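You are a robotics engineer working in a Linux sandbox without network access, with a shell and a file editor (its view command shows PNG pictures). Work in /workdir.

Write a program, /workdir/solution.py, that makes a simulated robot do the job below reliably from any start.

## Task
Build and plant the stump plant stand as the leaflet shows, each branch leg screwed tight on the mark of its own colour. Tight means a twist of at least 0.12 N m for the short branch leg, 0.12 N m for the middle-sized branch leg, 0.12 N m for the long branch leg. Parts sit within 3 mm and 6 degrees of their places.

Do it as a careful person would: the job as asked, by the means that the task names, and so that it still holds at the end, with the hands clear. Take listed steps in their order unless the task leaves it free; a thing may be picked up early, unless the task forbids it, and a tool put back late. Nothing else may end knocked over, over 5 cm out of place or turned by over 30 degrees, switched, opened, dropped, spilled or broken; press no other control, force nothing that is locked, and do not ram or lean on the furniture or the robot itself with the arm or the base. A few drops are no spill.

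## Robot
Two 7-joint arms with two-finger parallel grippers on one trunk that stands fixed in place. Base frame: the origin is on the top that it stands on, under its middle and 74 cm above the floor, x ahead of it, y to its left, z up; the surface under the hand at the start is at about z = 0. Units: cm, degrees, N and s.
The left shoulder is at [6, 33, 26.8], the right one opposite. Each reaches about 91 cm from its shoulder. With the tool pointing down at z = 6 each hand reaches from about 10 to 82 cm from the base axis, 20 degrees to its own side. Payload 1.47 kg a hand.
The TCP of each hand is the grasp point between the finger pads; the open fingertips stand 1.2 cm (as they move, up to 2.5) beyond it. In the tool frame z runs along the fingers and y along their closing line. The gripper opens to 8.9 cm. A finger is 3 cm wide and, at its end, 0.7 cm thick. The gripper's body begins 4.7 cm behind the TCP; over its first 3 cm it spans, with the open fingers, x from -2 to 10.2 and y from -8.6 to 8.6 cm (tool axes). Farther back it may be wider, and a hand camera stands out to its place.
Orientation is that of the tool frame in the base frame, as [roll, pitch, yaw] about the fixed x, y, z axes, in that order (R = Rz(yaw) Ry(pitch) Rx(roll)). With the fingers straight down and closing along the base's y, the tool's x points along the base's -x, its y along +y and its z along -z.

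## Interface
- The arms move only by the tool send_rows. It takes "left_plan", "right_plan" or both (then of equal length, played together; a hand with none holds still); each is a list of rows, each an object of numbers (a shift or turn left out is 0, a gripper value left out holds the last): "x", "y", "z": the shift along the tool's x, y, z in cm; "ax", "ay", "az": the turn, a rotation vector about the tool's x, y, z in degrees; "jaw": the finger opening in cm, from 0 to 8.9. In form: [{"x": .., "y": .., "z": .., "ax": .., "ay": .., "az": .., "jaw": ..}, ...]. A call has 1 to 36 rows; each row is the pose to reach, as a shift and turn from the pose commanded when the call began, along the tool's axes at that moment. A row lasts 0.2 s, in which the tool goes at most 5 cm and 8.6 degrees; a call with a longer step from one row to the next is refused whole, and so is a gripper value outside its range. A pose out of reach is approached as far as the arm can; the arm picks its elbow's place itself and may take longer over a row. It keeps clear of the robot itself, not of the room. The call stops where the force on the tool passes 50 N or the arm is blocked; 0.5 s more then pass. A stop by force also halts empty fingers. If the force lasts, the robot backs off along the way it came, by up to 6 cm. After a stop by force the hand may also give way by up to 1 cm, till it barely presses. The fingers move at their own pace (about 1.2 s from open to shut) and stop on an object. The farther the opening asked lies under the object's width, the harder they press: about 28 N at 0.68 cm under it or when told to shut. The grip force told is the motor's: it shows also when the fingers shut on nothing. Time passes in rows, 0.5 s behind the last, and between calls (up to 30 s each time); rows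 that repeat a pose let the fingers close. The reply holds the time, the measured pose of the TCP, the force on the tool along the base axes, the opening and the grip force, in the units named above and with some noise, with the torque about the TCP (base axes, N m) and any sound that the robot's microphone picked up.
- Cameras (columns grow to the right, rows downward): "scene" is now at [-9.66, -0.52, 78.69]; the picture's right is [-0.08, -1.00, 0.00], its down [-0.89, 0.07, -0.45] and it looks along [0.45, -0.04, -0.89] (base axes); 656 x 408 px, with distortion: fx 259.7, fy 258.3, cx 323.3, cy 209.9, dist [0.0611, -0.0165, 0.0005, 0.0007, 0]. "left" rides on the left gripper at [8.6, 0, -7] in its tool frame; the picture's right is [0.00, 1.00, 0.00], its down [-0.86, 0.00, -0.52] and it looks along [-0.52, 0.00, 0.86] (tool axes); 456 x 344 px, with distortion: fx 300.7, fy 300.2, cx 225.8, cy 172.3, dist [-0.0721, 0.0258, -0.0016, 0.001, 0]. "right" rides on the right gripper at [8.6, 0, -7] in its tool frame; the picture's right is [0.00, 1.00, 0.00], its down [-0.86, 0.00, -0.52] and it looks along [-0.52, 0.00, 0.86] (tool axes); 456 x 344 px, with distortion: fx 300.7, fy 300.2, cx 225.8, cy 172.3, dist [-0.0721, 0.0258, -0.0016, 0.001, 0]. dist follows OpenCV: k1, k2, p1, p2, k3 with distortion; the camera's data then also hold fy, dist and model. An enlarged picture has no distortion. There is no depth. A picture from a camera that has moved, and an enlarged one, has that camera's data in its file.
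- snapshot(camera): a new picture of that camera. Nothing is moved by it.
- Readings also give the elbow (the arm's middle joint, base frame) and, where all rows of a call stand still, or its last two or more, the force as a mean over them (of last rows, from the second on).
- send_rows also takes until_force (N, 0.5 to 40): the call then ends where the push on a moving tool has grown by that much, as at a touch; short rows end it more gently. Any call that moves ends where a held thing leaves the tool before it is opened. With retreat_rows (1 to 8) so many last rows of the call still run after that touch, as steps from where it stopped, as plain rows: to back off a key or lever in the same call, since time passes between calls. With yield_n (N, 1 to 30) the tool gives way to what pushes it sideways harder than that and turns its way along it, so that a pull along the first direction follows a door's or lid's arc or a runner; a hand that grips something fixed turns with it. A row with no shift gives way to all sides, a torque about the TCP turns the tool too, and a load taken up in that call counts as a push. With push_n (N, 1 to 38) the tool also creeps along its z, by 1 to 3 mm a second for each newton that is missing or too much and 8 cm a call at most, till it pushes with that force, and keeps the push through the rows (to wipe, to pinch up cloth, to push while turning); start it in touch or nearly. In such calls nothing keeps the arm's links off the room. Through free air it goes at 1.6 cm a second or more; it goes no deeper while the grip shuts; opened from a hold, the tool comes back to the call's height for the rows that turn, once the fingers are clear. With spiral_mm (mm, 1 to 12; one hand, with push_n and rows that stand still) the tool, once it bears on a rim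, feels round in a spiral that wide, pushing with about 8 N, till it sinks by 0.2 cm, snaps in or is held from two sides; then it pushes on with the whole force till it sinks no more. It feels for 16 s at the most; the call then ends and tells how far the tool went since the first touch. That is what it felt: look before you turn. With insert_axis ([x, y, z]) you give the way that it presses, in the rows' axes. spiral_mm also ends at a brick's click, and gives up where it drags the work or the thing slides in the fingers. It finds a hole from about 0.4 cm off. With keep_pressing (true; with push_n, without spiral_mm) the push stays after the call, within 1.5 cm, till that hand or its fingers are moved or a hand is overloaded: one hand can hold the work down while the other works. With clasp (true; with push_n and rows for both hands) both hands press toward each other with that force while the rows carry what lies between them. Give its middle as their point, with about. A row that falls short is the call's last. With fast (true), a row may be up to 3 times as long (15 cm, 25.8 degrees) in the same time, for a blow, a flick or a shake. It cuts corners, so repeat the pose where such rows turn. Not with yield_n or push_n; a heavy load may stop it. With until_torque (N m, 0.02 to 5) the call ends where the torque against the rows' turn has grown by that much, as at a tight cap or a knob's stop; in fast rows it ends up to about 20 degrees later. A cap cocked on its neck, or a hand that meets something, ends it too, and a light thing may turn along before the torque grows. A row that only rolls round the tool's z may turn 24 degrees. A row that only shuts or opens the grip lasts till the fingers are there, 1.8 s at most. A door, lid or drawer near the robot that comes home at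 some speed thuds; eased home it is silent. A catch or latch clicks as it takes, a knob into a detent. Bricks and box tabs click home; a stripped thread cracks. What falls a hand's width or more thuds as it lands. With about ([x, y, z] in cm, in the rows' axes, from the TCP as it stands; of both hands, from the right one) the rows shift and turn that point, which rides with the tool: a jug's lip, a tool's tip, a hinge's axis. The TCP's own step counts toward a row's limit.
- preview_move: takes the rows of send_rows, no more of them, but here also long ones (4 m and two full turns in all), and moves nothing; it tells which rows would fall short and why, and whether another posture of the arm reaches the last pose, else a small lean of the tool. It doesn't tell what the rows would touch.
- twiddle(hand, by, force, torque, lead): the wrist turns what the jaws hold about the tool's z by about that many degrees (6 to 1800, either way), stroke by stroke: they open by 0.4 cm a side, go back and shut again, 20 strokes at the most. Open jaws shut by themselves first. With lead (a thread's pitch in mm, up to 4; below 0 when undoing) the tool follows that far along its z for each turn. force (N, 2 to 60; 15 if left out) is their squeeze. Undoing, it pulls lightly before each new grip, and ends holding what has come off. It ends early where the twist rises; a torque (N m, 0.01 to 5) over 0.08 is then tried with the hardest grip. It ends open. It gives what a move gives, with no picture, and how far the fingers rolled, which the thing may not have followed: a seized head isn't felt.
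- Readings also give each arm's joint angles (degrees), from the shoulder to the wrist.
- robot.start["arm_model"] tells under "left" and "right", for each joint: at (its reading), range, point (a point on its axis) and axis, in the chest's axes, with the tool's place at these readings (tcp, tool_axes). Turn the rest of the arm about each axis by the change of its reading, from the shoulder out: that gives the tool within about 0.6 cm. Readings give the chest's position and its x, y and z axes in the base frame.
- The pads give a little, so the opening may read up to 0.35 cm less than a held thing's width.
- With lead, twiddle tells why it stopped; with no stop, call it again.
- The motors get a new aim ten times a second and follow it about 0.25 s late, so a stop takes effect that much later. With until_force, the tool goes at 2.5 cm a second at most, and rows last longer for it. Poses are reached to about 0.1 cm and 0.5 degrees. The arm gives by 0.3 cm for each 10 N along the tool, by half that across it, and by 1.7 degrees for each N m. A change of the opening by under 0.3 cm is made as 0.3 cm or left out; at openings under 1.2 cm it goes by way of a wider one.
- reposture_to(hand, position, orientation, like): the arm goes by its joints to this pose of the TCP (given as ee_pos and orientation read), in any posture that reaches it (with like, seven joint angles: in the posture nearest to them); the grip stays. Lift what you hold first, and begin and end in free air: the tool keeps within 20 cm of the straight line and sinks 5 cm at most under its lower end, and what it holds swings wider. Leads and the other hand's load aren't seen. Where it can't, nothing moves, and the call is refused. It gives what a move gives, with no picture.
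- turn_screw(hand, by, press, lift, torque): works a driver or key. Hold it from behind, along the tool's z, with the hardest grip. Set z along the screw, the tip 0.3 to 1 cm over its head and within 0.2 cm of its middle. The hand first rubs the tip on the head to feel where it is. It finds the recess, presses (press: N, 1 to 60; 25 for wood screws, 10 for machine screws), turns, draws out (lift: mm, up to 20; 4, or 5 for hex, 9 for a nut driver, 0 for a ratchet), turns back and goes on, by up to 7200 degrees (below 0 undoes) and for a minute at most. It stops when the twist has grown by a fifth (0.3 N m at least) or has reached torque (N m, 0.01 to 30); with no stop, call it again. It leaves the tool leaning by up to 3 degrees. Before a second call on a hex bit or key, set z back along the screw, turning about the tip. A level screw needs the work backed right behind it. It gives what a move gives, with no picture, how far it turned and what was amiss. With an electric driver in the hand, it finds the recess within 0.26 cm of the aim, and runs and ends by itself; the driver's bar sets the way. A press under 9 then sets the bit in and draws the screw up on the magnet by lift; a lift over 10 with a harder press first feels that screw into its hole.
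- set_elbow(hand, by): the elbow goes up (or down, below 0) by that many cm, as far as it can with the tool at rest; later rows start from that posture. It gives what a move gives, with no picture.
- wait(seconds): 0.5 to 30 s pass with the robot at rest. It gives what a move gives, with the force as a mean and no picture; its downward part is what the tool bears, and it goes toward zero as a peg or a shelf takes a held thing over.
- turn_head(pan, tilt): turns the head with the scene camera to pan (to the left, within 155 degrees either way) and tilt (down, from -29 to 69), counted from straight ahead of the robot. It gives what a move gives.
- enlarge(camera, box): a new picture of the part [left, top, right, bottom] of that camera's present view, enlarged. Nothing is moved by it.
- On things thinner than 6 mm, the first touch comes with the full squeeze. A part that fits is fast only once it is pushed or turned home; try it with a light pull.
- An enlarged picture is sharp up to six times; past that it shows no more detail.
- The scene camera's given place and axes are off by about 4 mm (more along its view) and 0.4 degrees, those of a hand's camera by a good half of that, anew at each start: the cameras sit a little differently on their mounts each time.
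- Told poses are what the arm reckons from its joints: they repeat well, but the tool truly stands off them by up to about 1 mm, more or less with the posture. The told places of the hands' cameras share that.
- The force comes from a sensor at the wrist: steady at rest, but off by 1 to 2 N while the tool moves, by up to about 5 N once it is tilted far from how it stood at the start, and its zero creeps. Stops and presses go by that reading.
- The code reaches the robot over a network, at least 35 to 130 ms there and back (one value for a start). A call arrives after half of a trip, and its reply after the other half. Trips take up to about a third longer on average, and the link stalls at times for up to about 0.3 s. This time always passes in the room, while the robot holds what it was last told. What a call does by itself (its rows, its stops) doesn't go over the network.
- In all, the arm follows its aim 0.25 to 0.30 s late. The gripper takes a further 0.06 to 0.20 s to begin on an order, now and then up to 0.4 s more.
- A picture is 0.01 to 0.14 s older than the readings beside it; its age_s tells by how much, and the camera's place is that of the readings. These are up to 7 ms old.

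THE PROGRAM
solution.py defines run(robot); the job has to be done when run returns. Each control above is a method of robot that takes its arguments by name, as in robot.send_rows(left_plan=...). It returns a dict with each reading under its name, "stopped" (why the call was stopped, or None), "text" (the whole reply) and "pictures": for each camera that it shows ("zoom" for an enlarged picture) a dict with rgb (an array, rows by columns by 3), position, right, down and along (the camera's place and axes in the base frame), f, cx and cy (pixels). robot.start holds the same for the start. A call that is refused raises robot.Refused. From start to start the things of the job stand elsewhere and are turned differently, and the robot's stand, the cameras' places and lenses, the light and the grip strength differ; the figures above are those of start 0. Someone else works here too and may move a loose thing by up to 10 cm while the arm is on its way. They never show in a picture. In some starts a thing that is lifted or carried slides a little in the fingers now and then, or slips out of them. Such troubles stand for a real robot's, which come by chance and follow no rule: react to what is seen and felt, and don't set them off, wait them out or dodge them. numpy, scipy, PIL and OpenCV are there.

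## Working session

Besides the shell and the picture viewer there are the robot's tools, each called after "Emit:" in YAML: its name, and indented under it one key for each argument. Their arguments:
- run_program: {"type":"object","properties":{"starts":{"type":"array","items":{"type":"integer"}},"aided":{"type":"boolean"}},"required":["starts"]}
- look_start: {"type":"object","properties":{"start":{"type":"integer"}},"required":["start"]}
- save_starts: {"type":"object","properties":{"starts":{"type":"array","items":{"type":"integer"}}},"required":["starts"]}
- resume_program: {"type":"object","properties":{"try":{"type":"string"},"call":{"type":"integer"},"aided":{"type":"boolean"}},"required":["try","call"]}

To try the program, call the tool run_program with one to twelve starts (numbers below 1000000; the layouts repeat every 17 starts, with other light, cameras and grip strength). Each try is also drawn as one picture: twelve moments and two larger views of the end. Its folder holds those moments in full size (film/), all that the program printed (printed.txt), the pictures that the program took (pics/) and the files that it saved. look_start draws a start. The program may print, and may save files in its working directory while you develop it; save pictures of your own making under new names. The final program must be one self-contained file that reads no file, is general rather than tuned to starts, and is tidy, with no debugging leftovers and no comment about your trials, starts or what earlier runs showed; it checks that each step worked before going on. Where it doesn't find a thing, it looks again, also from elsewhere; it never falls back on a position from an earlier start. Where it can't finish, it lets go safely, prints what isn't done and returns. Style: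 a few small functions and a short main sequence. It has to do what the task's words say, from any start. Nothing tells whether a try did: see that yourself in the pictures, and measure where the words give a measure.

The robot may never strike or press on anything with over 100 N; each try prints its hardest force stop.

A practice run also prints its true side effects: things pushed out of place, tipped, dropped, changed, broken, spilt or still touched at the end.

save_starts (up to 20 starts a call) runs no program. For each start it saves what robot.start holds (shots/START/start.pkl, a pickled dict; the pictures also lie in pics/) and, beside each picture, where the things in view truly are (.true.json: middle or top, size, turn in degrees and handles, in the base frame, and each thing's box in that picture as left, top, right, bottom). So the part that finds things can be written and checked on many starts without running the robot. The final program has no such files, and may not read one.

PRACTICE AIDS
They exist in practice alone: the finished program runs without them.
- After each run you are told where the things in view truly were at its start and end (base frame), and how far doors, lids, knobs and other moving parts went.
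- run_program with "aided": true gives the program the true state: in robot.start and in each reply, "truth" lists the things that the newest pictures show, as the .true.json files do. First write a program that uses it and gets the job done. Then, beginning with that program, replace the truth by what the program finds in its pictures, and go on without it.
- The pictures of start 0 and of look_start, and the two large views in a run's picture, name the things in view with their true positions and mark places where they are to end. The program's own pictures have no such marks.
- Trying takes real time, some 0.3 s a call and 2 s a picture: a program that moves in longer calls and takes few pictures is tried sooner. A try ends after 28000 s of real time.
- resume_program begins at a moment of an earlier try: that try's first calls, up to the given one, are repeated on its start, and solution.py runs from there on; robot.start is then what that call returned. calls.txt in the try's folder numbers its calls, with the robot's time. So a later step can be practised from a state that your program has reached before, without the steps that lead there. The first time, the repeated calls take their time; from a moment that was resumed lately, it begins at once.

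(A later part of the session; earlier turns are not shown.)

```bash
cd /workdir; ls runs | tail -30; for d in runs/031_start*; do echo == $d; grep -A14 -E "mount (left|right) [a-z]+ 0" $d/log.txt | grep -E "touch_down|feel_for|thread_on" | cut -c1-120 | head -14; done | head -150
```

```text
029_start49
029_start50
029_start51
029_start52
029_start53
029_start54
029_start55
029_start56
029_start57
029_start58
029_start59
029_start60
030_start46
030_start50
030_start55
030_start57
030_start58
030_start59
031_start61
031_start62
031_start63
031_start64
031_start65
031_start66
031_start67
031_start68
031_start69
031_start70
031_start71
031_start74
== runs/031_start61
 153.7   touch_down -> 0.37 off [-0.04, -0.09] [-1.2, -1.3, 1.3]
 167.2   touch_down -> 0.77 off [0.02, 0.01] [-0.4, 0.1, 0.3]
 168.7   feel_for_stud -> [-0.1, -0.03, 0.53] [0.0, 0.1, -0.3]
 177.8  thread_on -> False [-0.11, -0.06, 0.89] [-0.1, 0.0, -0.5]
 189.0   touch_down -> 0.67 off [0.0, -0.04] [-0.2, -0.3, -0.3]
 190.3   feel_for_stud -> [-0.04, -0.08, 0.4] [0.2, -3.8, 2.0]
 199.4  thread_on -> False [-0.05, 0.07, 0.98] [0.0, -0.1, -0.4]
 211.0   touch_down -> 0.41 off [-0.03, -0.04] [-1.5, -1.7, 1.3]
 224.6   touch_down -> 0.72 off [-0.07, 0.03] [-0.3, -0.2, -0.3]
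 225.8   feel_for_stud -> [-0.04, -0.04, 0.42] [-1.9, -4.5, 2.2]
 234.9  thread_on -> False [0.0, 0.16, 1.03] [-0.1, 0.0, -0.5]
 299.5   touch_down -> 0.39 off [0.0, -0.06] [-0.1, -1.0, 0.3]
 313.6   touch_down -> 0.4 off [0.0, -0.0] [-0.3, -0.4, 0.2]
 321.1   feel_for_stud -> [-0.01, -0.0, 0.4] [5.2, -1.1, 2.8]
== runs/031_start62
 231.7   touch_down -> 0.86 off [-0.02, -0.05] [-0.6, 0.1, 0.0]
 232.9   feel_for_stud -> [0.14, -0.05, 0.63] [2.1, -1.3, -0.2]
 241.5  thread_on -> False [-0.03, 0.01, 0.95] [-0.1, -0.3, -0.5]
 252.5   touch_down -> 0.48 off [0.1, -0.01] [0.9, 0.2, 0.2]
 267.1   touch_down -> 0.8 off [0.03, -0.05] [-0.1, 0.3, -0.6]
 268.3   feel_for_stud -> [0.08, 0.01, 0.49] [-0.1, 4.1, 2.6]
 277.6  thread_on -> False [0.02, -0.04, 0.99] [-0.1, 0.4, -0.5]
 289.2   touch_down -> 0.48 off [-0.01, 0.03] [0.0, 0.2, 0.1]
 304.2   touch_down -> 0.48 off [-0.03, 0.03] [0.3, 0.5, 0.0]
 306.6   feel_for_stud -> [-0.02, 0.03, 0.48] [-1.5, 4.9, 3.9]
 315.1  thread_on -> False [-0.03, -0.08, 1.14] [-0.2, 0.3, -0.3]
 387.4   touch_down -> 0.81 off [0.0, 0.03] [0.4, 0.0, 0.5]
 392.3   feel_for_stud -> [0.14, -0.05, 0.58] [3.2, 2.5, 0.6]
 400.9  thread_on -> False [0.0, -0.17, 0.97] [-0.1, -0.1, -0.2]
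== runs/031_start63
 204.0   touch_down -> 0.43 off [0.01, -0.0] [-0.4, -0.2, 0.7]
 216.9   touch_down -> 0.42 off [-0.01, -0.02] [-0.2, -0.2, 0.2]
 219.3   feel_for_stud -> [-0.0, -0.01, 0.42] [-3.3, -5.1, 4.1]
 227.6  thread_on -> False [0.02, 0.17, 1.15] [-0.2, -0.2, -0.1]
 239.4   touch_down -> 0.45 off [-0.04, -0.03] [-0.9, -0.1, 0.3]
 253.7   touch_down -> 0.47 off [-0.05, -0.06] [-0.2, 0.2, 0.4]
 254.8   feel_for_stud -> [-0.05, -0.05, 0.47] [-4.2, -5.4, 5.8]
 263.2  thread_on -> False [0.03, 0.12, 1.16] [-0.2, -0.1, 0.0]
 273.4   touch_down -> 0.44 off [-0.05, -0.01] [-0.3, -0.2, 0.6]
 287.1   touch_down -> 0.75 off [0.02, -0.02] [-0.2, -0.1, 0.0]
 288.3   feel_for_stud -> [-0.04, -0.01, 0.44] [-1.8, -2.3, 1.2]
 291.8  thread_on -> True [-0.05, -0.01, 0.44] [0.1, -2.1, -3.6]
 473.7   touch_down -> 0.38 off [0.03, -0.01] [0.0, -0.3, 0.1]
 487.1   touch_down -> 0.37 off [-0.04, 0.01] [0.0, -0.2, 0.0]
== runs/031_start64
 142.3   touch_down -> 0.74 off [-0.09, -0.0] [-0.2, 0.0, -0.6]
 143.5   feel_for_stud -> [0.0, -0.03, 0.38] [-0.8, 2.0, 0.0]
 152.4  thread_on -> False [-0.03, -0.1, 0.89] [-0.3, 0.0, -0.6]
 163.6   touch_down -> 0.41 off [-0.03, -0.04] [0.0, 0.2, 0.0]
 177.0   touch_down -> 0.7 off [-0.01, -0.03] [-1.0, 0.1, -0.5]
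 178.2   feel_for_stud -> [0.0, -0.03, 0.38] [-2.4, 1.4, 0.0]
 186.1  thread_on -> False [0.01, -0.1, 1.0] [-0.2, 0.2, -0.6]
 195.3   touch_down -> 0.4 off [0.01, -0.01] [-0.1, 0.0, 0.7]
 207.7   touch_down -> 0.41 off [0.0, -0.02] [0.1, 0.4, 0.1]
 215.8   feel_for_stud -> [-0.02, -0.03, 0.4] [1.6, -5.7, 5.1]
 219.2  thread_on -> True [-0.1, -0.04, 0.4] [4.1, -3.3, -4.0]
 380.9   touch_down -> 0.46 off [0.05, 0.05] [-0.2, 1.4, -0.7]
 394.5   touch_down -> 0.46 off [0.03, 0.02] [0.7, 1.6, -2.9]
 402.6   feel_for_stud -> [0.02, -0.0, 0.46] [3.7, 8.4, 0.2]
== runs/031_start65
 234.2   touch_down -> 0.75 off [0.04, -0.02] [-0.5, 0.1, -0.1]
 235.5   feel_for_stud -> [-0.07, 0.01, 0.49] [0.3, 0.4, -0.4]
 240.7  thread_on -> True [-0.08, -0.02, 0.42] [1.0, -0.1, -3.6]
 404.3   touch_down -> 0.41 off [-0.02, 0.04] [0.1, 1.7, -0.1]
 418.2   touch_down -> 0.44 off [-0.0, 0.05] [-1.1, 1.7, 0.1]
 419.4   feel_for_stud -> [-0.0, 0.05, 0.43] [-4.4, 3.8, 3.2]
 427.8  thread_on -> False [0.17, -0.01, 1.02] [-0.5, 0.2, -0.8]
 438.0   touch_down -> 0.39 off [-0.02, 0.08] [-0.6, 0.9, 0.7]
 442.4  thread_on -> True [-0.02, 0.08, 0.4] [-0.2, 2.8, -4.6]
 580.5   touch_down -> 0.41 off [0.01, 0.02] [0.0, 0.0, 0.4]
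 593.9   touch_down -> 0.4 off [-0.0, -0.02] [-0.3, -0.2, -0.2]
 595.2   feel_for_stud -> [-0.0, 0.0, 0.4] [-0.1, -5.8, 4.3]
 603.6  thread_on -> False [-0.02, 0.08, 0.98] [-0.4, -0.1, -0.7]
 615.2   touch_down -> 0.42 off [-0.03, -0.03] [-0.4, -0.3, -0.2]
== runs/031_start66
 184.4   touch_down -> 0.79 off [-0.03, -0.05] [-0.4, 0.3, 0.0]
 186.8   feel_for_stud -> [0.04, -0.05, 0.51] [5.2, -6.9, -0.4]
 380.5   touch_down -> 0.75 off [-0.05, 0.07] [0.3, -0.3, 0.0]
 382.8   feel_for_stud -> [-0.06, -0.05, 0.36] [1.9, -3.6, 0.4]
 506.8   touch_down -> 0.41 off [0.03, 0.05] [1.1, 1.0, -1.2]
 520.8   touch_down -> 0.42 off [0.02, 0.02] [4.2, -0.3, -3.7]
 523.1   feel_for_stud -> [0.11, -0.09, 0.43] [4.8, 2.8, -0.2]
 531.3  thread_on -> False [-0.12, -0.13, 0.8] [0.0, -0.4, -0.5]
 539.8   touch_down -> 0.41 off [0.06, 0.02] [-0.1, 0.0, 0.7]
 553.1   touch_down -> 0.4 off [0.01, 0.0] [1.6, 1.0, -0.6]
 555.4   feel_for_stud -> [0.01, -0.02, 0.4] [3.8, 3.4, -0.8]
 563.4  thread_on -> False [-0.03, -0.06, 1.02] [-0.1, 0.0, -0.9]
 573.9   touch_down -> 0.81 off [0.02, -0.06] [0.0, 0.2, -0.1]
 575.1   feel_for_stud -> [0.04, 0.05, 0.43] [-1.1, 2.5, 0.5]
== runs/031_start67
 220.7   touch_down -> 0.42 off [-0.04, -0.03] [-1.2, 0.5, -1.2]
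 255.2   touch_down -> 0.42 off [-0.02, -0.06] [0.1, 0.3, 0.1]
 269.2   touch_down -> 0.7 off [0.01, 0.01] [-0.2, 0.2, -0.2]
 270.5   feel_for_stud -> [-0.02, -0.04, 0.43] [-3.2, 1.0, 1.1]
 279.8  thread_on -> False [0.06, -0.16, 1.09] [0.3, 0.3, -0.4]
 290.0   touch_down -> 0.43 off [-0.05, -0.1] [-0.7, 0.0, -0.6]
 306.1   touch_down -> 0.47 off [-0.04, -0.07] [-0.3, -1.9, -2.2]
 308.6   feel_for_stud -> [-0.04, -0.06, 0.46] [-1.5, -6.4, 3.5]
 318.2  thread_on -> False [-0.03, 0.14, 1.11] [0.0, 0.2, -0.2]
 391.5   touch_down -> 0.71 off [0.02, 0.01] [-0.3, 0.2, -0.2]
 392.9   feel_for_stud -> [-0.07, -0.01, 0.48] [1.2, -1.0, 0.1]
 402.1  thread_on -> False [-0.11, 0.1, 0.98] [-0.2, 0.3, -0.6]
 413.6   touch_down -> 0.41 off [-0.05, -0.04] [-1.9, -1.2, -0.9]
 429.2   touch_down -> 0.76 off [-0.01, 0.08] [-0.2, -0.9, 0.2]
== runs/031_start68
 211.6   touch_down -> 0.41 off [0.06, -0.01] [0.3, -0.3, 0.3]
 225.4   touch_down -> 0.7 off [0.07, -0.01] [-0.4, -0.2, -0.8]
 226.6   feel_for_stud -> [0.03, -0.02, 0.41] [-2.7, -3.7, 3.1]
 234.9  thread_on -> False [0.12, 0.04, 1.03] [-0.2, -0.1, -0.6]
 246.9   touch_down -> 0.4 off [0.02, 0.04] [0.3, -0.1, 0.4]
 261.7   touch_down -> 0.43 off [-0.03, -0.01] [-0.8, -1.3, 0.0]
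 264.1   feel_for_stud -> [-0.03, -0.01, 0.42] [-4.8, -3.6, 4.5]
 272.4  thread_on -> False [0.06, 0.13, 1.09] [0.1, -0.2, -0.3]
 289.8   touch_down -> 0.44 off [-0.02, -0.0] [0.1, -0.1, 0.4]
 304.4   touch_down -> 0.44 off [-0.01, -0.03] [0.3, -0.1, 0.4]
 306.8   feel_for_stud -> [-0.01, -0.02, 0.44] [-1.6, -6.8, 4.4]
 315.2  thread_on -> False [0.08, 0.15, 1.02] [-0.1, 0.0, -0.2]
 379.0   touch_down -> 0.72 off [0.07, 0.06] [-0.6, 0.2, 0.2]
 381.4   feel_for_stud -> [-0.02, -0.07, 0.4] [0.2, 2.0, 3.4]
== runs/031_start69
 172.3   touch_down -> 0.79 off [-0.03, 0.1] [0.0, -0.1, 0.4]
 173.4   feel_for_stud -> [0.02, -0.02, 0.52] [-1.1, -2.7, 0.1]
 181.7  thread_on -> False [0.06, 0.04, 1.1] [0.2, 0.0, 0.2]
 191.8   touch_down -> 0.41 off [0.03, -0.1] [1.3, -1.6, -0.6]
 205.6   touch_down -> 0.41 off [-0.04, -0.07] [1.8, -3.1, -1.1]
 206.8   feel_for_stud -> [-0.03, -0.05, 0.42] [-2.4, -5.8, 3.3]
 215.1  thread_on -> False [0.09, 0.12, 1.14] [0.2, 0.2, 0.2]
 225.3   touch_down -> 0.81 off [-0.01, -0.0] [0.5, -0.3, 0.8]
 228.9   feel_for_stud -> [-0.18, -0.0, 0.41] [-1.6, -6.9, 2.4]
 237.2  thread_on -> False [-0.08, 0.25, 1.13] [0.2, 0.5, 0.1]
 250.1 touch_down -> 0.06 off [0.03, 0.09] [0.0, 0.5, 1.2]
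 296.2   touch_down -> 0.81 off [0.05, -0.04] [0.0, -0.1, 0.6]
 299.8   feel_for_stud -> [-0.21, 0.0, 0.45] [-2.1, -3.6, 3.3]
 308.0  thread_on -> False [-0.03, 0.16, 1.2] [0.5, 0.0, 0.3]
== runs/031_start70
 151.4   touch_down -> 0.79 off [0.01, 0.05] [0.0, 0.0, 0.4]
 153.8   feel_for_stud -> [0.11, -0.05, 0.49] [5.1, -1.1, 0.7]
 388.1   touch_down -> 0.4 off [0.02, -0.05] [0.4, 0.4, 0.4]
 400.8   touch_down -> 0.4 off [-0.0, -0.03] [-0.5, -1.0, -2.2]
 428.9   touch_down -> 0.73 off [0.01, 0.06] [-0.1, 0.0, -0.6]
 430.1   feel_for_stud -> [0.05, -0.03, 0.43] [-2.0, 1.8, 1.2]
 447.3   touch_down -> 0.41 off [0.01, 0.02] [-1.8, -0.2, -0.1]
 461.3   touch_down -> 0.71 off [-0.01, -0.04] [-0.1, 0.2, -0.5]
 462.4   feel_for_stud -> [0.02, -0.0, 0.42] [-2.5, 4.3, 2.4]
 470.6  thread_on -> False [0.02, -0.06, 1.07] [-0.2, -0.1, -0.7]
 542.4   touch_down -> 0.8 off [0.07, -0.02] [-0.2, -0.2, -0.1]
 547.1   feel_for_stud -> [0.08, -0.08, 0.5] [6.1, 1.1, 0.4]
 571.4   touch_down -> 0.72 off [0.07, -0.01] [-0.3, 0.2, -0.6]
 572.6   feel_for_stud -> [0.01, 0.01, 0.44] [-1.4, 4.6, 1.8]
```

```bash
cd /workdir; grep -n "##" runs/031_start62/log.txt | head -40; 
```

```text
51:  96.4 ## Setback: stopped (left hand): the arm was blocked (arm near the other arm); the commanded pose is now the measured one.
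118: 242.7 ## Setback: the short leg did not find its seat.
132: 278.8 ## Setback: the short leg did not find its seat.
146: 316.3 ## Setback: the short leg did not find its seat.
179: 402.9 ## Setback: the short leg did not find its seat.
194: 435.2 ## The short leg sits over the red mark.
224: 528.4 ## The short leg is tight.
254: 601.5 ## Setback: the middle leg did not find its seat.
269: 637.8 ## The middle leg sits over the yellow mark.
298: 718.7 ## The middle leg is tight.
316: 758.7 ## Setback: the long leg did not find its seat.
327: 775.5 ## The long leg sits over the blue mark.
357: 864.5 ## The long leg is tight.
377: 905.9 ## The slice sits over the red mark.
399: 938.0 ## Setback: the slice does not sit in its place.
409: 985.2 ## Setback: the slice slipped out of the fingers.
438:1045.6 ## Setback: the slice did not find its seat.
446:1051.6 ## Setback: the slice did not find its seat.
454:1057.8 ## Setback: the slice did not find its seat.
477:1122.6 ## Setback: the fingers did not get down to the slice.
506:1185.3 ## Setback: the slice did not find its seat.
514:1195.2 ## Setback: the slice did not find its seat.
522:1204.7 ## Setback: the slice did not find its seat.
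554:1281.7 ## Setback: the slice did not find its seat.
562:1289.2 ## Setback: the slice did not find its seat.
570:1297.3 ## Setback: the slice did not find its seat.
607:1370.0 ## Setback: the slice did not find its seat.
615:1379.6 ## Setback: the slice did not find its seat.
623:1389.1 ## Setback: the slice did not find its seat.
650:1444.4 ## Setback: the slice slipped out of the fingers.
680:1503.2 ## Setback: the slice did not find its seat.
688:1509.2 ## Setback: the slice did not find its seat.
696:1516.8 ## Setback: the slice did not find its seat.
733:1585.3 ## Setback: the slice did not find its seat.
741:1591.3 ## Setback: the slice did not find its seat.
749:1597.3 ## Setback: the slice did not find its seat.
784:1662.5 ## Setback: the slice did not find its seat.
792:1668.6 ## Setback: the slice did not find its seat.
800:1675.5 ## Setback: the slice did not find its seat.
837:1756.0 ## Setback: the slice did not find its seat.
```

```bash
cd /workdir; grep -n "##" runs/031_start61/log.txt | head -60 | cut -c1-150; 
```

```text
88: 179.0 ## Setback: the short leg did not find its seat.
99: 200.7 ## Setback: the short leg did not find its seat.
113: 236.1 ## Setback: the short leg did not find its seat.
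147: 329.7 ## The short leg sits over the red mark.
174: 409.6 ## The short leg is tight.
243: 602.9 ## The middle leg sits over the yellow mark.
276: 696.7 ## The middle leg is tight.
294: 730.7 ## Setback: the long leg did not find its seat.
305: 752.2 ## Setback: the long leg did not find its seat.
316: 773.5 ## Setback: the long leg did not find its seat.
342: 833.8 ## Setback: the long leg slipped out of the fingers.
412:1107.0 ## Setback: the middle leg has already caught on a stud.
455:1222.3 ## Setback: no hand can get at the long leg.
492:1313.6 ## Setback: no hand can get at the long leg.
568:1505.9 ## Setback: no hand can get at the long leg.
636:1714.9 ## Setback: the long leg met something on the way down.
645:1722.1 ## Setback: the long leg met something on the way down.
654:1728.9 ## Setback: the long leg met something on the way down.
662:1738.2 ## Setback: the long leg met something on the way down.
670:1745.1 ## Setback: the long leg met something on the way down.
677:1752.9 ## Setback: the long leg met something on the way down.
685:1762.3 ## Setback: the long leg met something on the way down.
693:1772.2 ## Setback: the long leg met something on the way down.
700:1780.6 ## Setback: the long leg met something on the way down.
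707:1789.7 ## Setback: the long leg met something on the way down.
714:1798.1 ## Setback: the long leg met something on the way down.
722:1806.3 ## Setback: the long leg met something on the way down.
729:1814.8 ## Setback: the long leg met something on the way down.
732:1816.0 ## Setback: the long leg slipped out of the fingers.
860:2323.3 ## Setback: the fingers missed the long leg.
965:2738.4 ## Setback: the fingers missed the long leg.
1062:3092.7 ## Setback: the long leg keeps getting away.
1124:3317.7 ## Setback: the long leg was not found.
1126:3335.9 ## Not done: the long leg over the blue mark, the slice over the red mark, the slice over the yellow mark, the slice over the blue mark, t
```

```bash
cd /workdir; sed -n 378,440p runs/031_start62/log.txt | cut -c1-260
```

```text
 905.9 pick_up slice 0.76 [14,-1] left cost 2.0 tilt -0 w 7.3
 905.9  route left 0 vias [77.0, -10.0, 0.0, 152.0, -0.0, 38.0, 113.0]
 909.6  look 55 left call 622
 909.6  scrutinise -> slice 0.40 [14,-1]  hole 1.01
 919.9   look 56 left call 628
 919.9  close_on -> seeming [-0.14, -0.02, 0.25] [-1.61, -4.32] 
 921.3 pick_up -> w 5.76
 921.3 mount left yellow 1
 921.3  route left 1 vias [74.0, 25.0, 0.0, 88.0, 0.0, 67.0, 109.0]
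 924.6  look 57 left call 632
 924.6  load moved [-0.0, -0.01, 0.03] [0.78, -0.93] w 5.76 
 924.6  locate_stand -> True [21.69, -18.11, -86.53] 
 934.3   touch_down -> -0.01 off [0.01, -0.04] [-0.1, -0.5, 0.7]
 935.5   bear_down -> 13.21 [0.0, -0.6, 2.3]
 935.5  sink -> True [0.01, -0.06, -0.02] [0.0, -0.6, 2.3]
 938.0  release -> slice 0.60 [24,-22] z10.6 tilt 0
 938.0  look 58 left call 642
 938.0  seat yellow 1 False trust 0.6 [-0.02, -0.03, 5.31] 
 938.0  locate_stand -> True [21.7, -18.17, -86.71] 
 938.0  seat yellow 1 False trust 0.61 [0.02, 0.05, 6.2] 
 938.0  unmount yellow 1
 938.0 ## Setback: the slice does not sit in its place.
 938.0 pick_up slice 0.57 [24,-22] z10.6 left cost 1.7 tilt -0 w 7.3
 938.0  route left 0 vias [72.0, 23.0, -0.0, 91.0, -0.0, 66.0, 110.0]
 957.2  look 59 left call 644
 957.2   propped -> slice 0.58 [24,-22] z10.6 => slice 0.63 [24,-22] z10.4
 957.2  scrutinise -> slice 0.58 [24,-22] z10.6  hole 0.88
 983.5   look 60 left call 652
 983.5  close_on -> seeming [-0.11, 0.01, 0.22] [-0.63, -0.29] 
 985.2  STOP call 653 send_rows stopped in row 3 (left hand): the held thing left the tool; the commanded pose is now the measured one
 985.2  lose slice 0.00 [24,-22] z17.7 act
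 985.2 ## Setback: the slice slipped out of the fingers.
 988.3 route left 0 vias [30.0, -3.0, 0.0, 31.0, 0.0, 5.0, 111.0]
 993.6  look 61 scene call 659
 993.6  follow_leaflet -> [58.76, -19.22, -90.08]
 993.6  look 62 scene call 669
 993.6  locate_stand -> True [21.99, -18.06, -86.34] 
 993.6  admit slice 0.44 [30,-27] 
 993.6 survey -> slice 0.75 [33,1] | strip 0.78 [42,6] | orange pot 0.79 [19,-35] | yellow pot 0.79 [27,-44] | rosette 0.57 [43,-47] | barrel 0.69 [34,-49] | column 0.62 [36,-34] | saucer 0.76 [40,-22] | blue pot 0.66 [10,-42] | saucer 0.83 [18,-45] | slice 0.
 993.6 inspect
 993.6  route right 0 vias [54.0, -55.0, -0.0, 160.0, -0.0, 75.0, -6.0]
1011.3  look 63 right call 674
1011.3  locate_stand -> True [21.61, -18.05, -86.73] 
1011.3  seat red 1 True trust 0.52 [-0.01, 0.07, -3.11] 
1011.3  lose slice 0.44 [30,-27] review
1011.3  admit slice 0.31 [27,-31] 
1011.3 pick_up slice 0.75 [33,1] right cost 1.7 tilt -0 w 7.3
1011.3  route right 0 vias [52.0, 6.0, -0.0, 134.0, -0.0, 40.0, -32.0]
1025.3  look 64 right call 678
1025.3  scrutinise -> slice 0.64 [33,1]  hole 0.95
1035.3   look 65 right call 684
1035.3  close_on -> seeming [-0.04, 0.01, 0.05] [-0.65, 0.39] 
1037.6 pick_up -> w 5.8
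1037.6 mount right yellow 1
1037.6  route right 0 vias [30.0, -65.0, -0.0, 166.0, -0.0, 79.0, -3.0]
1040.7  look 66 right call 688
1040.7  load moved [-0.09, -0.0, 0.02] [0.32, -0.35] w 5.8 
1040.7  locate_stand -> True [21.66, -18.14, -86.6] 
1044.4   touch_down -> 1.94 off [0.06, 0.04] [0.0, -0.2, 0.6]
1044.4  sink -> False [0.06, 0.04, 1.94] [0.0, -0.2, 0.6]
1045.6 ## Setback: the slice did not find its seat.
1045.6 mount right yellow 1
1045.6  route right 0 vias [30.0, -65.0, -0.0, 166.0, -0.0, 79.0, -4.0]
```

```bash
cd /workdir; sed -n 317,415p runs/031_start61/log.txt | grep -v route | cut -c1-230
```

```text
 780.5 look 49 left call 512
 780.5 load moved [0.13, -0.06, 0.34] [1.1, 0.0] w 2.21  ADOPT [0.49, -0.0] 
 789.7 touch_down -> -0.23 off [0.0, -0.01] [0.1, 0.4, 0.3]
 792.2 release -> long leg 0.60 [18,-1] tilt -0
 800.9  look 50 scene call 524
 800.9  follow_leaflet -> [46.95, 34.84, -0.09]
 800.9  look 51 scene call 532
 800.9  locate_stand -> True [39.12, -5.7, -95.79] 
 800.9  admit barrel 0.70 [81,-2] 
 800.9 survey -> slice 0.82 [8,13] | slice 0.78 [58,13] | slice 0.75 [21,-17] | strip 0.72 [29,18] | orange pot 0.62 [74,30] | blue pot 0.78 [60,-10] | yellow pot 0.79 [79,4] | rosette 0.49 [56,2] | barrel 0.52 [81,-3] | column 0.
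 800.9 inspect
 800.9 pick_up long leg 0.60 [18,-1] left cost 1.6 tilt -0 w 3.7
 814.9  look 52 left call 535
 814.9  scrutinise -> long leg 0.62 [18,-1] 
 828.1   look 53 left call 543
 828.1  close_on -> seeming [0.02, -0.03, -0.04] [-0.6, -0.0] 
 829.6 pick_up -> w 2.23
 829.6 mount left blue 0
 833.8  STOP call 546 reposture_to stopped (left hand): the held thing left the tool; the commanded pose is now the measured one
 833.8  SOUND heard: thud, thud
 833.8  lose long leg 0.00 [42,-7] z14.7 act
 833.8 ## Setback: the long leg slipped out of the fingers.
 835.9 SOUND heard: thud, thud
 842.6  look 54 scene call 553
 842.6  follow_leaflet -> [46.95, 34.84, -0.09]
 842.6  look 55 scene call 561
 842.6  locate_stand -> True [39.12, -5.69, -95.64] 
 842.6 survey -> slice 0.77 [8,13] | slice 0.78 [58,13] | slice 0.75 [21,-17] | strip 0.72 [29,18] | orange pot 0.62 [74,30] | blue pot 0.78 [60,-10] | yellow pot 0.79 [79,4] | rosette 0.49 [56,2] | barrel 0.52 [81,-3] | column 0.
 842.6 inspect
 864.0  look 56 right call 566
 864.0  admit long leg 0.43 [41,-12] 
 864.0  admit long leg 0.62 [43,-3] L180 z5.0 
 864.0  admit middle leg 0.63 [41,-11] z5.0 
 864.0  admit long leg 0.74 [42,-3] L180 
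 864.0 peer -> missing []
 864.0 pick_up long leg 0.62 [43,-3] L180 z5.0 right cost 35.6 tilt 50 w 3.7
 889.5  look 57 right call 570
 889.5  scrutinise -> long leg 0.16 [13,10] L90 
 889.5  lose long leg 0.16 [13,10] L90 examine
 917.9  look 58 right call 574
 917.9 peer -> missing []
 921.8  look 59 right call 577
 921.8 peer -> missing []
 921.8 pick_up long leg 0.43 [41,-12] right cost 10.5 tilt -0 w 2.8
 933.6  look 60 right call 580
 933.6   propped -> long leg 0.00 [41,-13] => long leg 0.08 [41,-14] L27
 933.6  scrutinise -> long leg 0.08 [41,-14] L27 
 933.6  lose long leg 0.08 [41,-14] L27 examine
 958.4  look 61 right call 583
 958.4 peer -> missing ['long leg']
 968.3  look 62 right call 585
 968.3 peer -> missing ['long leg']
 979.6  look 63 right call 587
 979.6 peer -> missing ['long leg']
 992.2  look 64 right call 589
 992.2 peer -> missing ['long leg']
1005.8  look 65 right call 592
1005.8  admit long leg 0.31 [38,-9] L90 z5.0 
1005.8 peer -> missing []
1005.8 pick_up long leg 0.31 [38,-9] L90 z5.0 right cost 10.5 tilt 33 w 3.7
1032.9  look 66 right call 595
1032.9   propped -> long leg 0.18 [36,-7] L90 z5.0 => long leg 0.33 [34,-6] L80 z4.9
1032.9  scrutinise -> long leg 0.33 [34,-6] L80 z4.9 
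1052.2  look 67 right call 598
1052.2  lose long leg 0.33 [34,-6] L80 z4.9 review
1052.2  admit long leg 0.46 [41,-3] L180 
1052.2 peer -> missing []
1052.2 pick_up middle leg 0.61 [41,-11] z5.0 right cost 5.2 tilt -0 w 3.7
1081.5  look 68 right call 602
1081.5  lose long leg 0.46 [41,-3] L180 review
1081.5   propped -> middle leg 0.73 [41,-11] z5.0 => middle leg 0.71 [41,-11] z5.2
1081.5  scrutinise -> middle leg 0.73 [41,-11] z5.0 
1081.5  admit long leg 0.43 [41,-10] 
1100.5   look 69 right call 608
1100.5  close_on -> seeming [0.31, 0.03, -0.09] [1.53, 0.0] 
1103.3  caught -> True 10.09 [2.1, 1.2, -4.9]
1107.0  release -> middle leg 0.60 [41,-11] z5.0 tilt 0
1107.0 ## Setback: the middle leg has already caught on a stud.
1114.9  look 70 scene call 618
1114.9  follow_leaflet -> [46.95, 34.84, -0.09]
```

```bash
cd /workdir; sed -n 1,153p src/b_shapes.py
```

```text
# ---------------------------------------------------------------- the things

SIDES = 32


class Solid:
    """A surface lofted through rings (z, half size, colour up to the next ring), from the foot round to the top."""

    def __init__(self, rings, at=(0, 0), square=False, roll=0):
        angle = np.arange(SIDES) * 2 * np.pi / SIDES
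        unit = np.c_[np.cos(angle), np.sin(angle)]
        unit = unit / np.abs(unit).max(1, keepdims=True) if square else unit * 1.003
        coarse = np.array([np.r_[np.broadcast_to(size, 2), z] for z, size, _ in rings], float)
        step = max(0.5, np.ptp(coarse[:, 2]) / 12)
        cuts = np.ceil(np.abs(np.diff(coarse[:, 2])) / step).clip(1).astype(int)
        fine = np.vstack([np.linspace(a, b, n, endpoint=False) for a, b, n in zip(coarse, coarse[1:], cuts)]
                         + [coarse[-1]])
        self.pose = frame((*at, 0), (roll, 0, 0))
        self.band = np.repeat(np.arange(len(cuts)), cuts)
        self.colours = [colour for _, _, colour in rings[:-1]]
        self.points = np.dstack([fine[:, None, :2] * unit, np.tile(fine[:, 2:], SIDES)])
        rising = np.diff(fine[:, 2]) > 0
        self.floors, self.ceilings = fine[:-1, 2][rising], fine[1:, 2][rising]
        self.halves = np.maximum(fine[:-1, :2], fine[1:, :2])[rising]
        self.corners = self.halves.min(1) * (not square)

    def distance(self, points):
        """How far points in its own frame are from a stack of rounded slabs that encloses it."""
        out = np.abs(points[:, None, :2]) - self.halves + self.corners[:, None]
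        side = norm(out.clip(0), axis=2) + out.max(2).clip(None, 0) - self.corners
        over = np.maximum(self.floors - points[:, 2:], points[:, 2:] - self.ceilings)
        return (np.hypot(side.clip(0), over.clip(0)) + np.maximum(side, over).clip(None, 0)).min(1)


def leg_shape(length, colour):
    return [Solid([(0, 0, colour), (0, 1.15, colour), (0.6, 1.15, colour), (0.6, 1.1, 'bark'),
                   (length, 1.1, 'bark'), (length, 0.48, 'yellow'), (length + 0.85, 0.48, 'yellow'),
                   (length + 1.05, 0.3, 'yellow'), (length + 1.05, 0, None)])]


def pot_shape(colour):
    return [Solid([(0, 0, colour), (0, 1.65, colour), (3.05, 2.1, colour), (3.05, 2.4, colour), (4.1, 2.4, colour),
                   (4.1, 2.05, colour), (0.55, 1.4, 'rough'), (0.55, 0, None)])]


def plant_shape(colour, outline):
    return [Solid([(0, 0, 'soil'), (0, 1.3, 'soil'), (3.1, 1.83, 'grit')] + [(z, r, colour) for z, r in outline])]


MARKS = {'red': -90, 'yellow': 30, 'blue': 150}
STUDS = {colour: spin(angle) @ frame((5, 0, 5)) for colour, angle in MARKS.items()}
STUMP = [Solid([(0, 8.2, 'rough'), (2, 7.6, 'bark'), (5, 7.15, 'bark'), (5, 6.8, 'wood'), (5, 0, None)])]
STUMP += [Solid([(0, 2, 'rough'), (1.2, 1.9, 'rough'), (3, 0, None)], placed(spin(angle), (8, 0, 0))[:2])
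          for angle in range(0, 360, 60)]
STUMP += [Solid([(5.01, 1.4, colour), (5.01, 0.3, 'yellow'), (5.8, 0.3, 'yellow'), (5.8, 0, None)], stud[:2, 3])
          for colour, stud in STUDS.items()]
STRIP_HEIGHT = 1.2
STRIP = [Solid([(0, (8.5, 2.5), 'plank'), (STRIP_HEIGHT, (8.5, 2.5), 'plank'), (STRIP_HEIGHT, 0, None)], square=True)]
STRIP += [Solid([(1.21, 0.27, 'plank'), (2.1, 0.27, 'plank'), (2.1, 0, None)], (x, 0)) for x in (-6, 0, 6)]

SHAPES = {
    'leaflet': [Solid([(0, (21, 0.1), 'grey'), (30.5, (21, 0.1), None)], (0, -9.65), square=True, roll=-30),
                Solid([(0, (21, 9.5), 'rough'), (0.3, (21, 9.5), 'rough'), (0.3, 0, None)], square=True)],
    'wall': [Solid([(0, (20, 150), 'room'), (150, (20, 150), None)], (-20, 0), square=True)],
    'bench': [Solid([(0, (150, 40), 'room'), (16, (150, 40), 'room'), (16, (150, 25), 'room'), (40, (150, 25), None)],
                    (0, 40), square=True)],
    'post': [Solid([(0, 5.4, 'room'), (5.5, 5.4, 'room'), (9, 4.2, None)]),
             Solid([(8, (9.8, 2.8), 'room'), (12, (9.8, 2.8), None)], (-2.3, 0), square=True)],
    'stump': STUMP,
    'strip': STRIP,
    'slice': [Solid([(0, 0, 'wood'), (0, (3.95, 2.65), 'bark'), (0, (4.2, 2.9), 'bark'), (2, (4.2, 2.9), 'bark'),
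                     (2, (3.95, 2.65), 'wood'), (2, 1.85, 'wood'), (1.6, 1.85, 'wood'), (1.6, 0, None)])],
    'saucer': [Solid([(0, 0, 'grey'), (0, 1.7, 'grey'), (0.5, 1.7, 'grey'), (0.5, 2.62, 'grey'),
                      (1.6, 2.62, 'grey'), (1.6, 2.35, 'grey'), (0.55, 2.35, 'grey'), (0.55, 0, None)])],
    'orange pot': pot_shape('red'),
    'blue pot': pot_shape('blue'),
    'yellow pot': pot_shape('yellow'),
    'rosette': plant_shape('purple', [(3.1, 0.7), (4.3, 1.6), (5.8, 0.6), (5.8, 0)]),
    'barrel cactus': plant_shape('green', [(3.1, 1.0), (3.9, 1.55), (4.7, 1.7), (5.5, 1.5), (6.2, 0.8), (6.4, 0)]),
    'column cactus': plant_shape('teal', [(3.1, 1.15), (7.1, 1.15), (7.7, 0.8), (8, 0)]),
    'long leg': leg_shape(8.25, 'blue'),
    'middle leg': leg_shape(5.65, 'yellow'),
    'short leg': leg_shape(3.05, 'red'),
}


class Thing:
    """A part or a piece of furniture, with the pose of the middle of its foot."""

    def __init__(self, kind, pose, solids=None):
        self.kind, self.pose, self.solids = kind, pose, list(solids or SHAPES[kind])
        self.height, self.face = self.solids[0].points[..., 2].max(), self.solids[0].points[-1, 0, 2]
        self.trust, self.error, self.setbacks = 0, np.inf, 0

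    def at(self, pose):
        return Thing(self.kind, pose, self.solids)

    def lofts(self):
        return [placed(self.pose @ solid.pose, solid.points) for solid in self.solids]

    def points(self):
        return np.vstack(self.lofts()).reshape(-1, 3)

    def middle(self):
        return placed(self.pose, (0, 0, self.height / 2))

    def bottom(self):
        return self.points()[:, 2].min()

    def floor(self):
        """The height at which something would stand on or in it."""
        return self.pose[2, 3] + self.face

    def beside(self, spots):
        """How far spots are to the side of that floor."""
        return self.solids[0].distance(placed(inv(self.pose), spots) * (1, 1, 0) + (0, 0, self.face))

    def radius(self):
        return norm(self.points() - self.middle(), axis=1).max()

    def shell(self):
        """Points on its surface, as a set of balls."""
        return np.pad(self.points()[::3], ((0, 0), (0, 1)))

    def turned(self, turn):
        """A copy that is turned about its middle."""
        return self.at(frame(self.middle(), turn) @ frame(-self.middle()) @ self.pose)

    def follow(self, seen):
        """Take over a newly seen pose, unless it only confirms one that was seen better."""
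        if seen.error < 1.4 * self.error or norm(seen.middle() - self.middle()) > 1.5 * seen.error:
            self.pose, self.trust, self.error = seen.pose, seen.trust, seen.error

    def join(self, other):
        for solid in map(copy.copy, other.solids):
            solid.pose = inv(self.pose) @ other.pose @ solid.pose
            self.solids.append(solid)


def gaps(balls, things):
    """For each set of balls (x, y, z, radius), its least distance from the things, counted up to 4 cm."""
    flat = balls.reshape(-1, 4)
    gap = np.full(len(flat), 4.0)
    for thing in things:
        points = thing.points()
        reach = flat[:, 3:] + 4
        near = np.flatnonzero(((flat[:, :3] > points.min(0) - reach) & (flat[:, :3] < points.max(0) + reach)).all(1))
        for solid in thing.solids if len(near) else ():
            distance = solid.distance(placed(inv(thing.pose @ solid.pose), flat[near, :3]))
            gap[near] = np.minimum(gap[near], distance - flat[near, 3])
    return gap.reshape(balls.shape[:-1]).min(-1)
```

```bash
cd /workdir; cat dev/lib.py | head -70; sed -n 477,482p runs/031_start62/log.txt | cut -c1-200; sed -n 455,477p runs/031_start62/log.txt | cut -c1-200
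```

```text
import pickle,sys,time,glob,os
for _n in sorted(glob.glob('/workdir/src/*.py')): exec(compile(open(_n).read(),_n,'exec'))
np.set_printoptions(suppress=True,linewidth=160)
_s=open('/workdir/dev/train0.py').read(); exec(_s[_s.index('NAMES='):_s.index('if __name__')])
def mosaic(ims,n,path='/tmp/m.png',w=None):
    h0,w0=ims[0].shape[:2]; w=w or w0; ims=[cv2.resize(i,(w,int(h0*w/w0)),interpolation=cv2.INTER_AREA if w<w0 else cv2.INTER_CUBIC) for i in ims]
    while len(ims)%n: ims.append(ims[0]*0)
    cv2.imwrite(path,np.vstack([np.hstack(ims[i:i+n]) for i in range(0,len(ims),n)])[...,::-1])
def overlay(P,things,rgb=None):
    im=(P.rgb if rgb is None else rgb).astype(np.uint8).copy(); im[P.open==0]//=2
    if things:
        b,c=draw(things,P); e=cv2.morphologyEx(b,cv2.MORPH_GRADIENT,np.ones((2,2)))>0; im[e]=(im[e]+np.array([255,0,255]))//2
    return im
def prep(st,p,r,ref=None,mount=np.eye(4)):
    P=Picture(p,mount)
    for side in('left','right'): P.hide(Arm(st,side).balls(np.array([r[side+'_joint angles']]),8.9)[0]+(0,0,0,1))
    P.hide(POLE_BALLS)
    for so in SHAPES['post']: P.open[P.area(Thing('post',np.eye(4),[so]).points())]=0
    if ref is None:
        g=np.mgrid[10:46:1,-25:26:1].reshape(2,-1).T; px=P.project(np.c_[g,0*g[:,0]]); ok=P.read(P.open,px)>0; px=px[ok].astype(int); ref=np.median(P.rgb[px[:,1],px[:,0]],0)
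    P.sort_colours(ref); return P,ref
PAL={'table':(90,130,100),'grey':(255,255,255),'wood':(230,180,110),'bark':(100,60,30),'soil':(0,0,0),'yellow':(255,255,0),'red':(255,0,0),'blue':(0,80,255),'purple':(170,60,220),'teal':(0,200,200),'green':(0,230,0)}
def paint(P):
    im=sum(P.odds[k][...,None]*np.array(v) for k,v in PAL.items()); return (im+(1-sum(P.odds[k] for k in PAL))[...,None]*np.array([255,0,255])).astype(np.uint8)
def load_run(run):
    f=open(f'/workdir/runs/{run}/looks.pkl' if not run.startswith('/') else run+'/looks.pkl','rb'); st=pickle.load(f); L=[]
    try:
        while 1: L.append(pickle.load(f))
    except Exception: pass
    return st,L
class Stub:
    class Refused(Exception): pass
def restore(st,r):
    R=Stub(); R.start=st; c=Cell(R); c.readings.update(r['readings']); s=c.scene
    s.furniture=[Thing(k,p) for k,p in r['furniture']]; s.table,s.half=r['table']
    for k,p,t in r['loose']: s.loose.append(Thing(k,p)); s.loose[-1].trust=t
    if r['stump'] is not None: s.stump=Thing('stump',r['stump'])
    s.mounted={a:Thing(*b) for a,b in r['mounted'].items()}
    for h,x in zip(c.hands,r['held']):
        h.held=x and Thing(*x); h.parked=h.pose[2,3]>90
        if h.side==r['camera']: h.mount=r['mount']
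    if r['ref'] is not None: c.table_colours[r['camera']]=r['ref']
    d=dict(r['data'],rgb=cv2.imdecode(r['data']['rgb'],1))
    return c,c.develop(r['camera'],d,r['mount']),d
1122.6 ## Setback: the fingers did not get down to the slice.
1125.5 route left 2 vias [30.0, -3.0, 0.0, 31.0, 0.0, 5.0, -120.0]
1134.9  look 74 scene call 748
1134.9  follow_leaflet -> [58.76, -19.22, -90.08]
1134.9  look 75 scene call 758
1134.9  locate_stand -> True [21.99, -18.07, -86.36] 
1059.0 route right 1 vias [69.0, -2.0, 0.0, 143.0, -0.0, 38.0, 69.0]
1063.5 look 69 right call 705
1063.5 load moved [-0.11, -0.01, -0.02] [0.15, -0.23] w 5.8 
1072.0 touch_down -> -0.01 off [0.06, 0.04] [0.0, -0.3, 0.0]
1075.2 release -> slice 0.60 [23,4] tilt -0
1075.2 route right 1 vias [30.0, -3.0, 0.0, 31.0, 0.0, 5.0, 65.0]
1082.7  look 70 scene call 717
1082.7  follow_leaflet -> [58.76, -19.22, -90.08]
1082.7  look 71 scene call 727
1082.7  locate_stand -> True [21.99, -18.06, -86.32] 
1082.7  lose slice 0.31 [27,-31] review
1082.7  admit slice 0.46 [30,-27] 
1082.7 survey -> strip 0.75 [42,6] | orange pot 0.79 [19,-35] | yellow pot 0.80 [27,-44] | rosette 0.57 [43,-47] | barrel 0.69 [34,-49] | column 0.62 [36,-34] | saucer 0.76 [40,-22] | blue pot 0.66 [1
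1082.7 inspect
1082.7  route left 2 vias [76.0, 16.0, -0.0, 98.0, -0.0, 66.0, 36.0]
1102.8  look 72 left call 733
1102.8  locate_stand -> True [21.68, -18.13, -85.26] 
1102.8  seat red 1 True trust 0.67 [-0.14, -0.03, -2.16] 
1102.8 pick_up slice 0.60 [23,4] left cost 2.1 tilt -0 w 7.3
1102.8  route left 1 vias [60.0, -12.0, -0.0, 154.0, -0.0, 38.0, -120.0]
1116.8  look 73 left call 737
1116.8  scrutinise -> slice 0.74 [23,4]  hole 0.91
1122.6 ## Setback: the fingers did not get down to the slice.
```

```bash
cd /workdir; grep -n -B12 -A8 "wrist_room -> (0.0, 10" runs/031_start65/log.txt | head -50 | cut -c1-200; grep -h "wrist_room" runs/029_start*/log.txt runs/031_start*/log.txt | awk '{print $(NF-1),$NF}' | tr -d '(),' | awk '{r=$2-$1; b=int(r/30)*30; c[b]++} END{for(k in c) print k,c[k]}' | sort -n; grep -n -A6 "^def apart" src/a_head.py
```

```text
272- 635.9  wrist_room -> (-20.0, 310.0)
273- 635.9  wrist_room -> (-10.0, 325.0)
274- 635.9  wrist_room -> (-200.0, 130.0)
275- 635.9  route right 0 vias [21.0, -50.0, -0.0, 161.0, -0.0, 69.0, -144.0]
276- 638.0  look 40 right call 415
277- 638.0  locate_stand -> True [31.98, -22.58, 56.79] 
278- 642.6  wrist_room -> (-25.0, 310.0)
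279- 647.4  twist_felt -> 0.01 q7 -164.9 [-0.4, -0.2, -0.1]
280- 654.4  wrist_room -> (-280.0, 55.0)
281- 661.3  twist_felt -> 0.0 q7 -126.8 [-0.7, 0.1, -0.7]
282- 668.7  wrist_room -> (-320.0, 15.0)
283- 674.5  twist_felt -> 0.0 q7 -123.1 [-0.5, -0.1, -0.5]
284: 681.1  wrist_room -> (0.0, 10.0)
285- 685.6  twist_felt -> 0.02 q7 156.8 [0.0, -0.3, -0.5]
286: 688.9  wrist_room -> (0.0, 10.0)
287- 691.8  twist_felt -> 0.01 q7 156.8 [-0.2, -0.2, -0.6]
288: 695.2  wrist_room -> (0.0, 10.0)
289- 698.2  twist_felt -> 0.01 q7 156.8 [-0.5, 0.0, -0.5]
290: 701.8  wrist_room -> (0.0, 10.0)
291- 704.7  twist_felt -> 0.0 q7 156.8 [-0.2, 0.0, -0.4]
292: 708.1  wrist_room -> (0.0, 10.0)
293- 711.0  twist_felt -> 0.01 q7 156.6 [-0.3, 0.3, -0.4]
294: 714.5  wrist_room -> (0.0, 10.0)
295- 717.4  twist_felt -> 0.01 q7 156.8 [-0.2, 0.1, -0.5]
296: 720.8  wrist_room -> (0.0, 10.0)
297- 723.7  twist_felt -> 0.01 q7 156.8 [-0.3, 0.0, -0.7]
298: 727.1  wrist_room -> (0.0, 10.0)
299- 730.1  twist_felt -> 0.0 q7 156.8 [-0.2, 0.0, -0.5]
300: 733.5  wrist_room -> (0.0, 10.0)
301- 736.4  twist_felt -> 0.01 q7 156.8 [-0.4, 0.2, -0.6]
302: 739.8  wrist_room -> (0.0, 10.0)
303- 742.8  twist_felt -> 0.0 q7 156.6 [-0.3, 0.1, -0.6]
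304: 746.2  wrist_room -> (0.0, 10.0)
305- 749.1  twist_felt -> 0.0 q7 156.9 [-0.2, -0.3, -0.6]
306: 752.7  wrist_room -> (0.0, 10.0)
307- 757.2  twist_felt -> 0.0 q7 156.9 [-0.6, 0.1, -0.3]
308: 760.7  wrist_room -> (0.0, 10.0)
309- 763.6  twist_felt -> 0.0 q7 156.9 [-0.6, -0.2, -0.8]
310: 767.3  wrist_room -> (0.0, 10.0)
311- 770.2  twist_felt -> 0.0 q7 156.9 [-0.4, -0.3, -0.6]
312: 773.6  wrist_room -> (0.0, 10.0)
313- 776.5  twist_felt -> 0.0 q7 156.9 [-0.2, -0.1, -0.6]
314: 780.0  wrist_room -> (0.0, 10.0)
315- 782.9  twist_felt -> 0.0 q7 157.0 [-0.4, -0.3, -0.7]
316- 786.3  wrist_room -> (-325.0, 10.0)
317- 792.1  twist_felt -> 0.0 q7 -123.2 [-0.5, 0.0, -0.6]
318: 799.5  wrist_room -> (0.0, 10.0)
319- 804.1  twist_felt -> -0.01 q7 156.3 [-0.6, 0.1, -0.6]
320: 807.5  wrist_room -> (0.0, 10.0)
321- 811.3  twist_felt -> 0.0 q7 156.4 [-0.3, 0.2, -0.3]
0 31
30 6
60 3
90 7
150 6
180 36
210 40
240 24
330 823
69:def apart(one, other):
70-    """The level distance between two poses."""
71-    return norm(one[:2, 3] - other[:2, 3])
72-
73-
74-def hand_pose(position, yaw, tilt=0, bank=0):
75-    """Fingers down with the camera on the side of yaw; a tilt above 0 lowers the camera, a bank one of the fingers."""
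```

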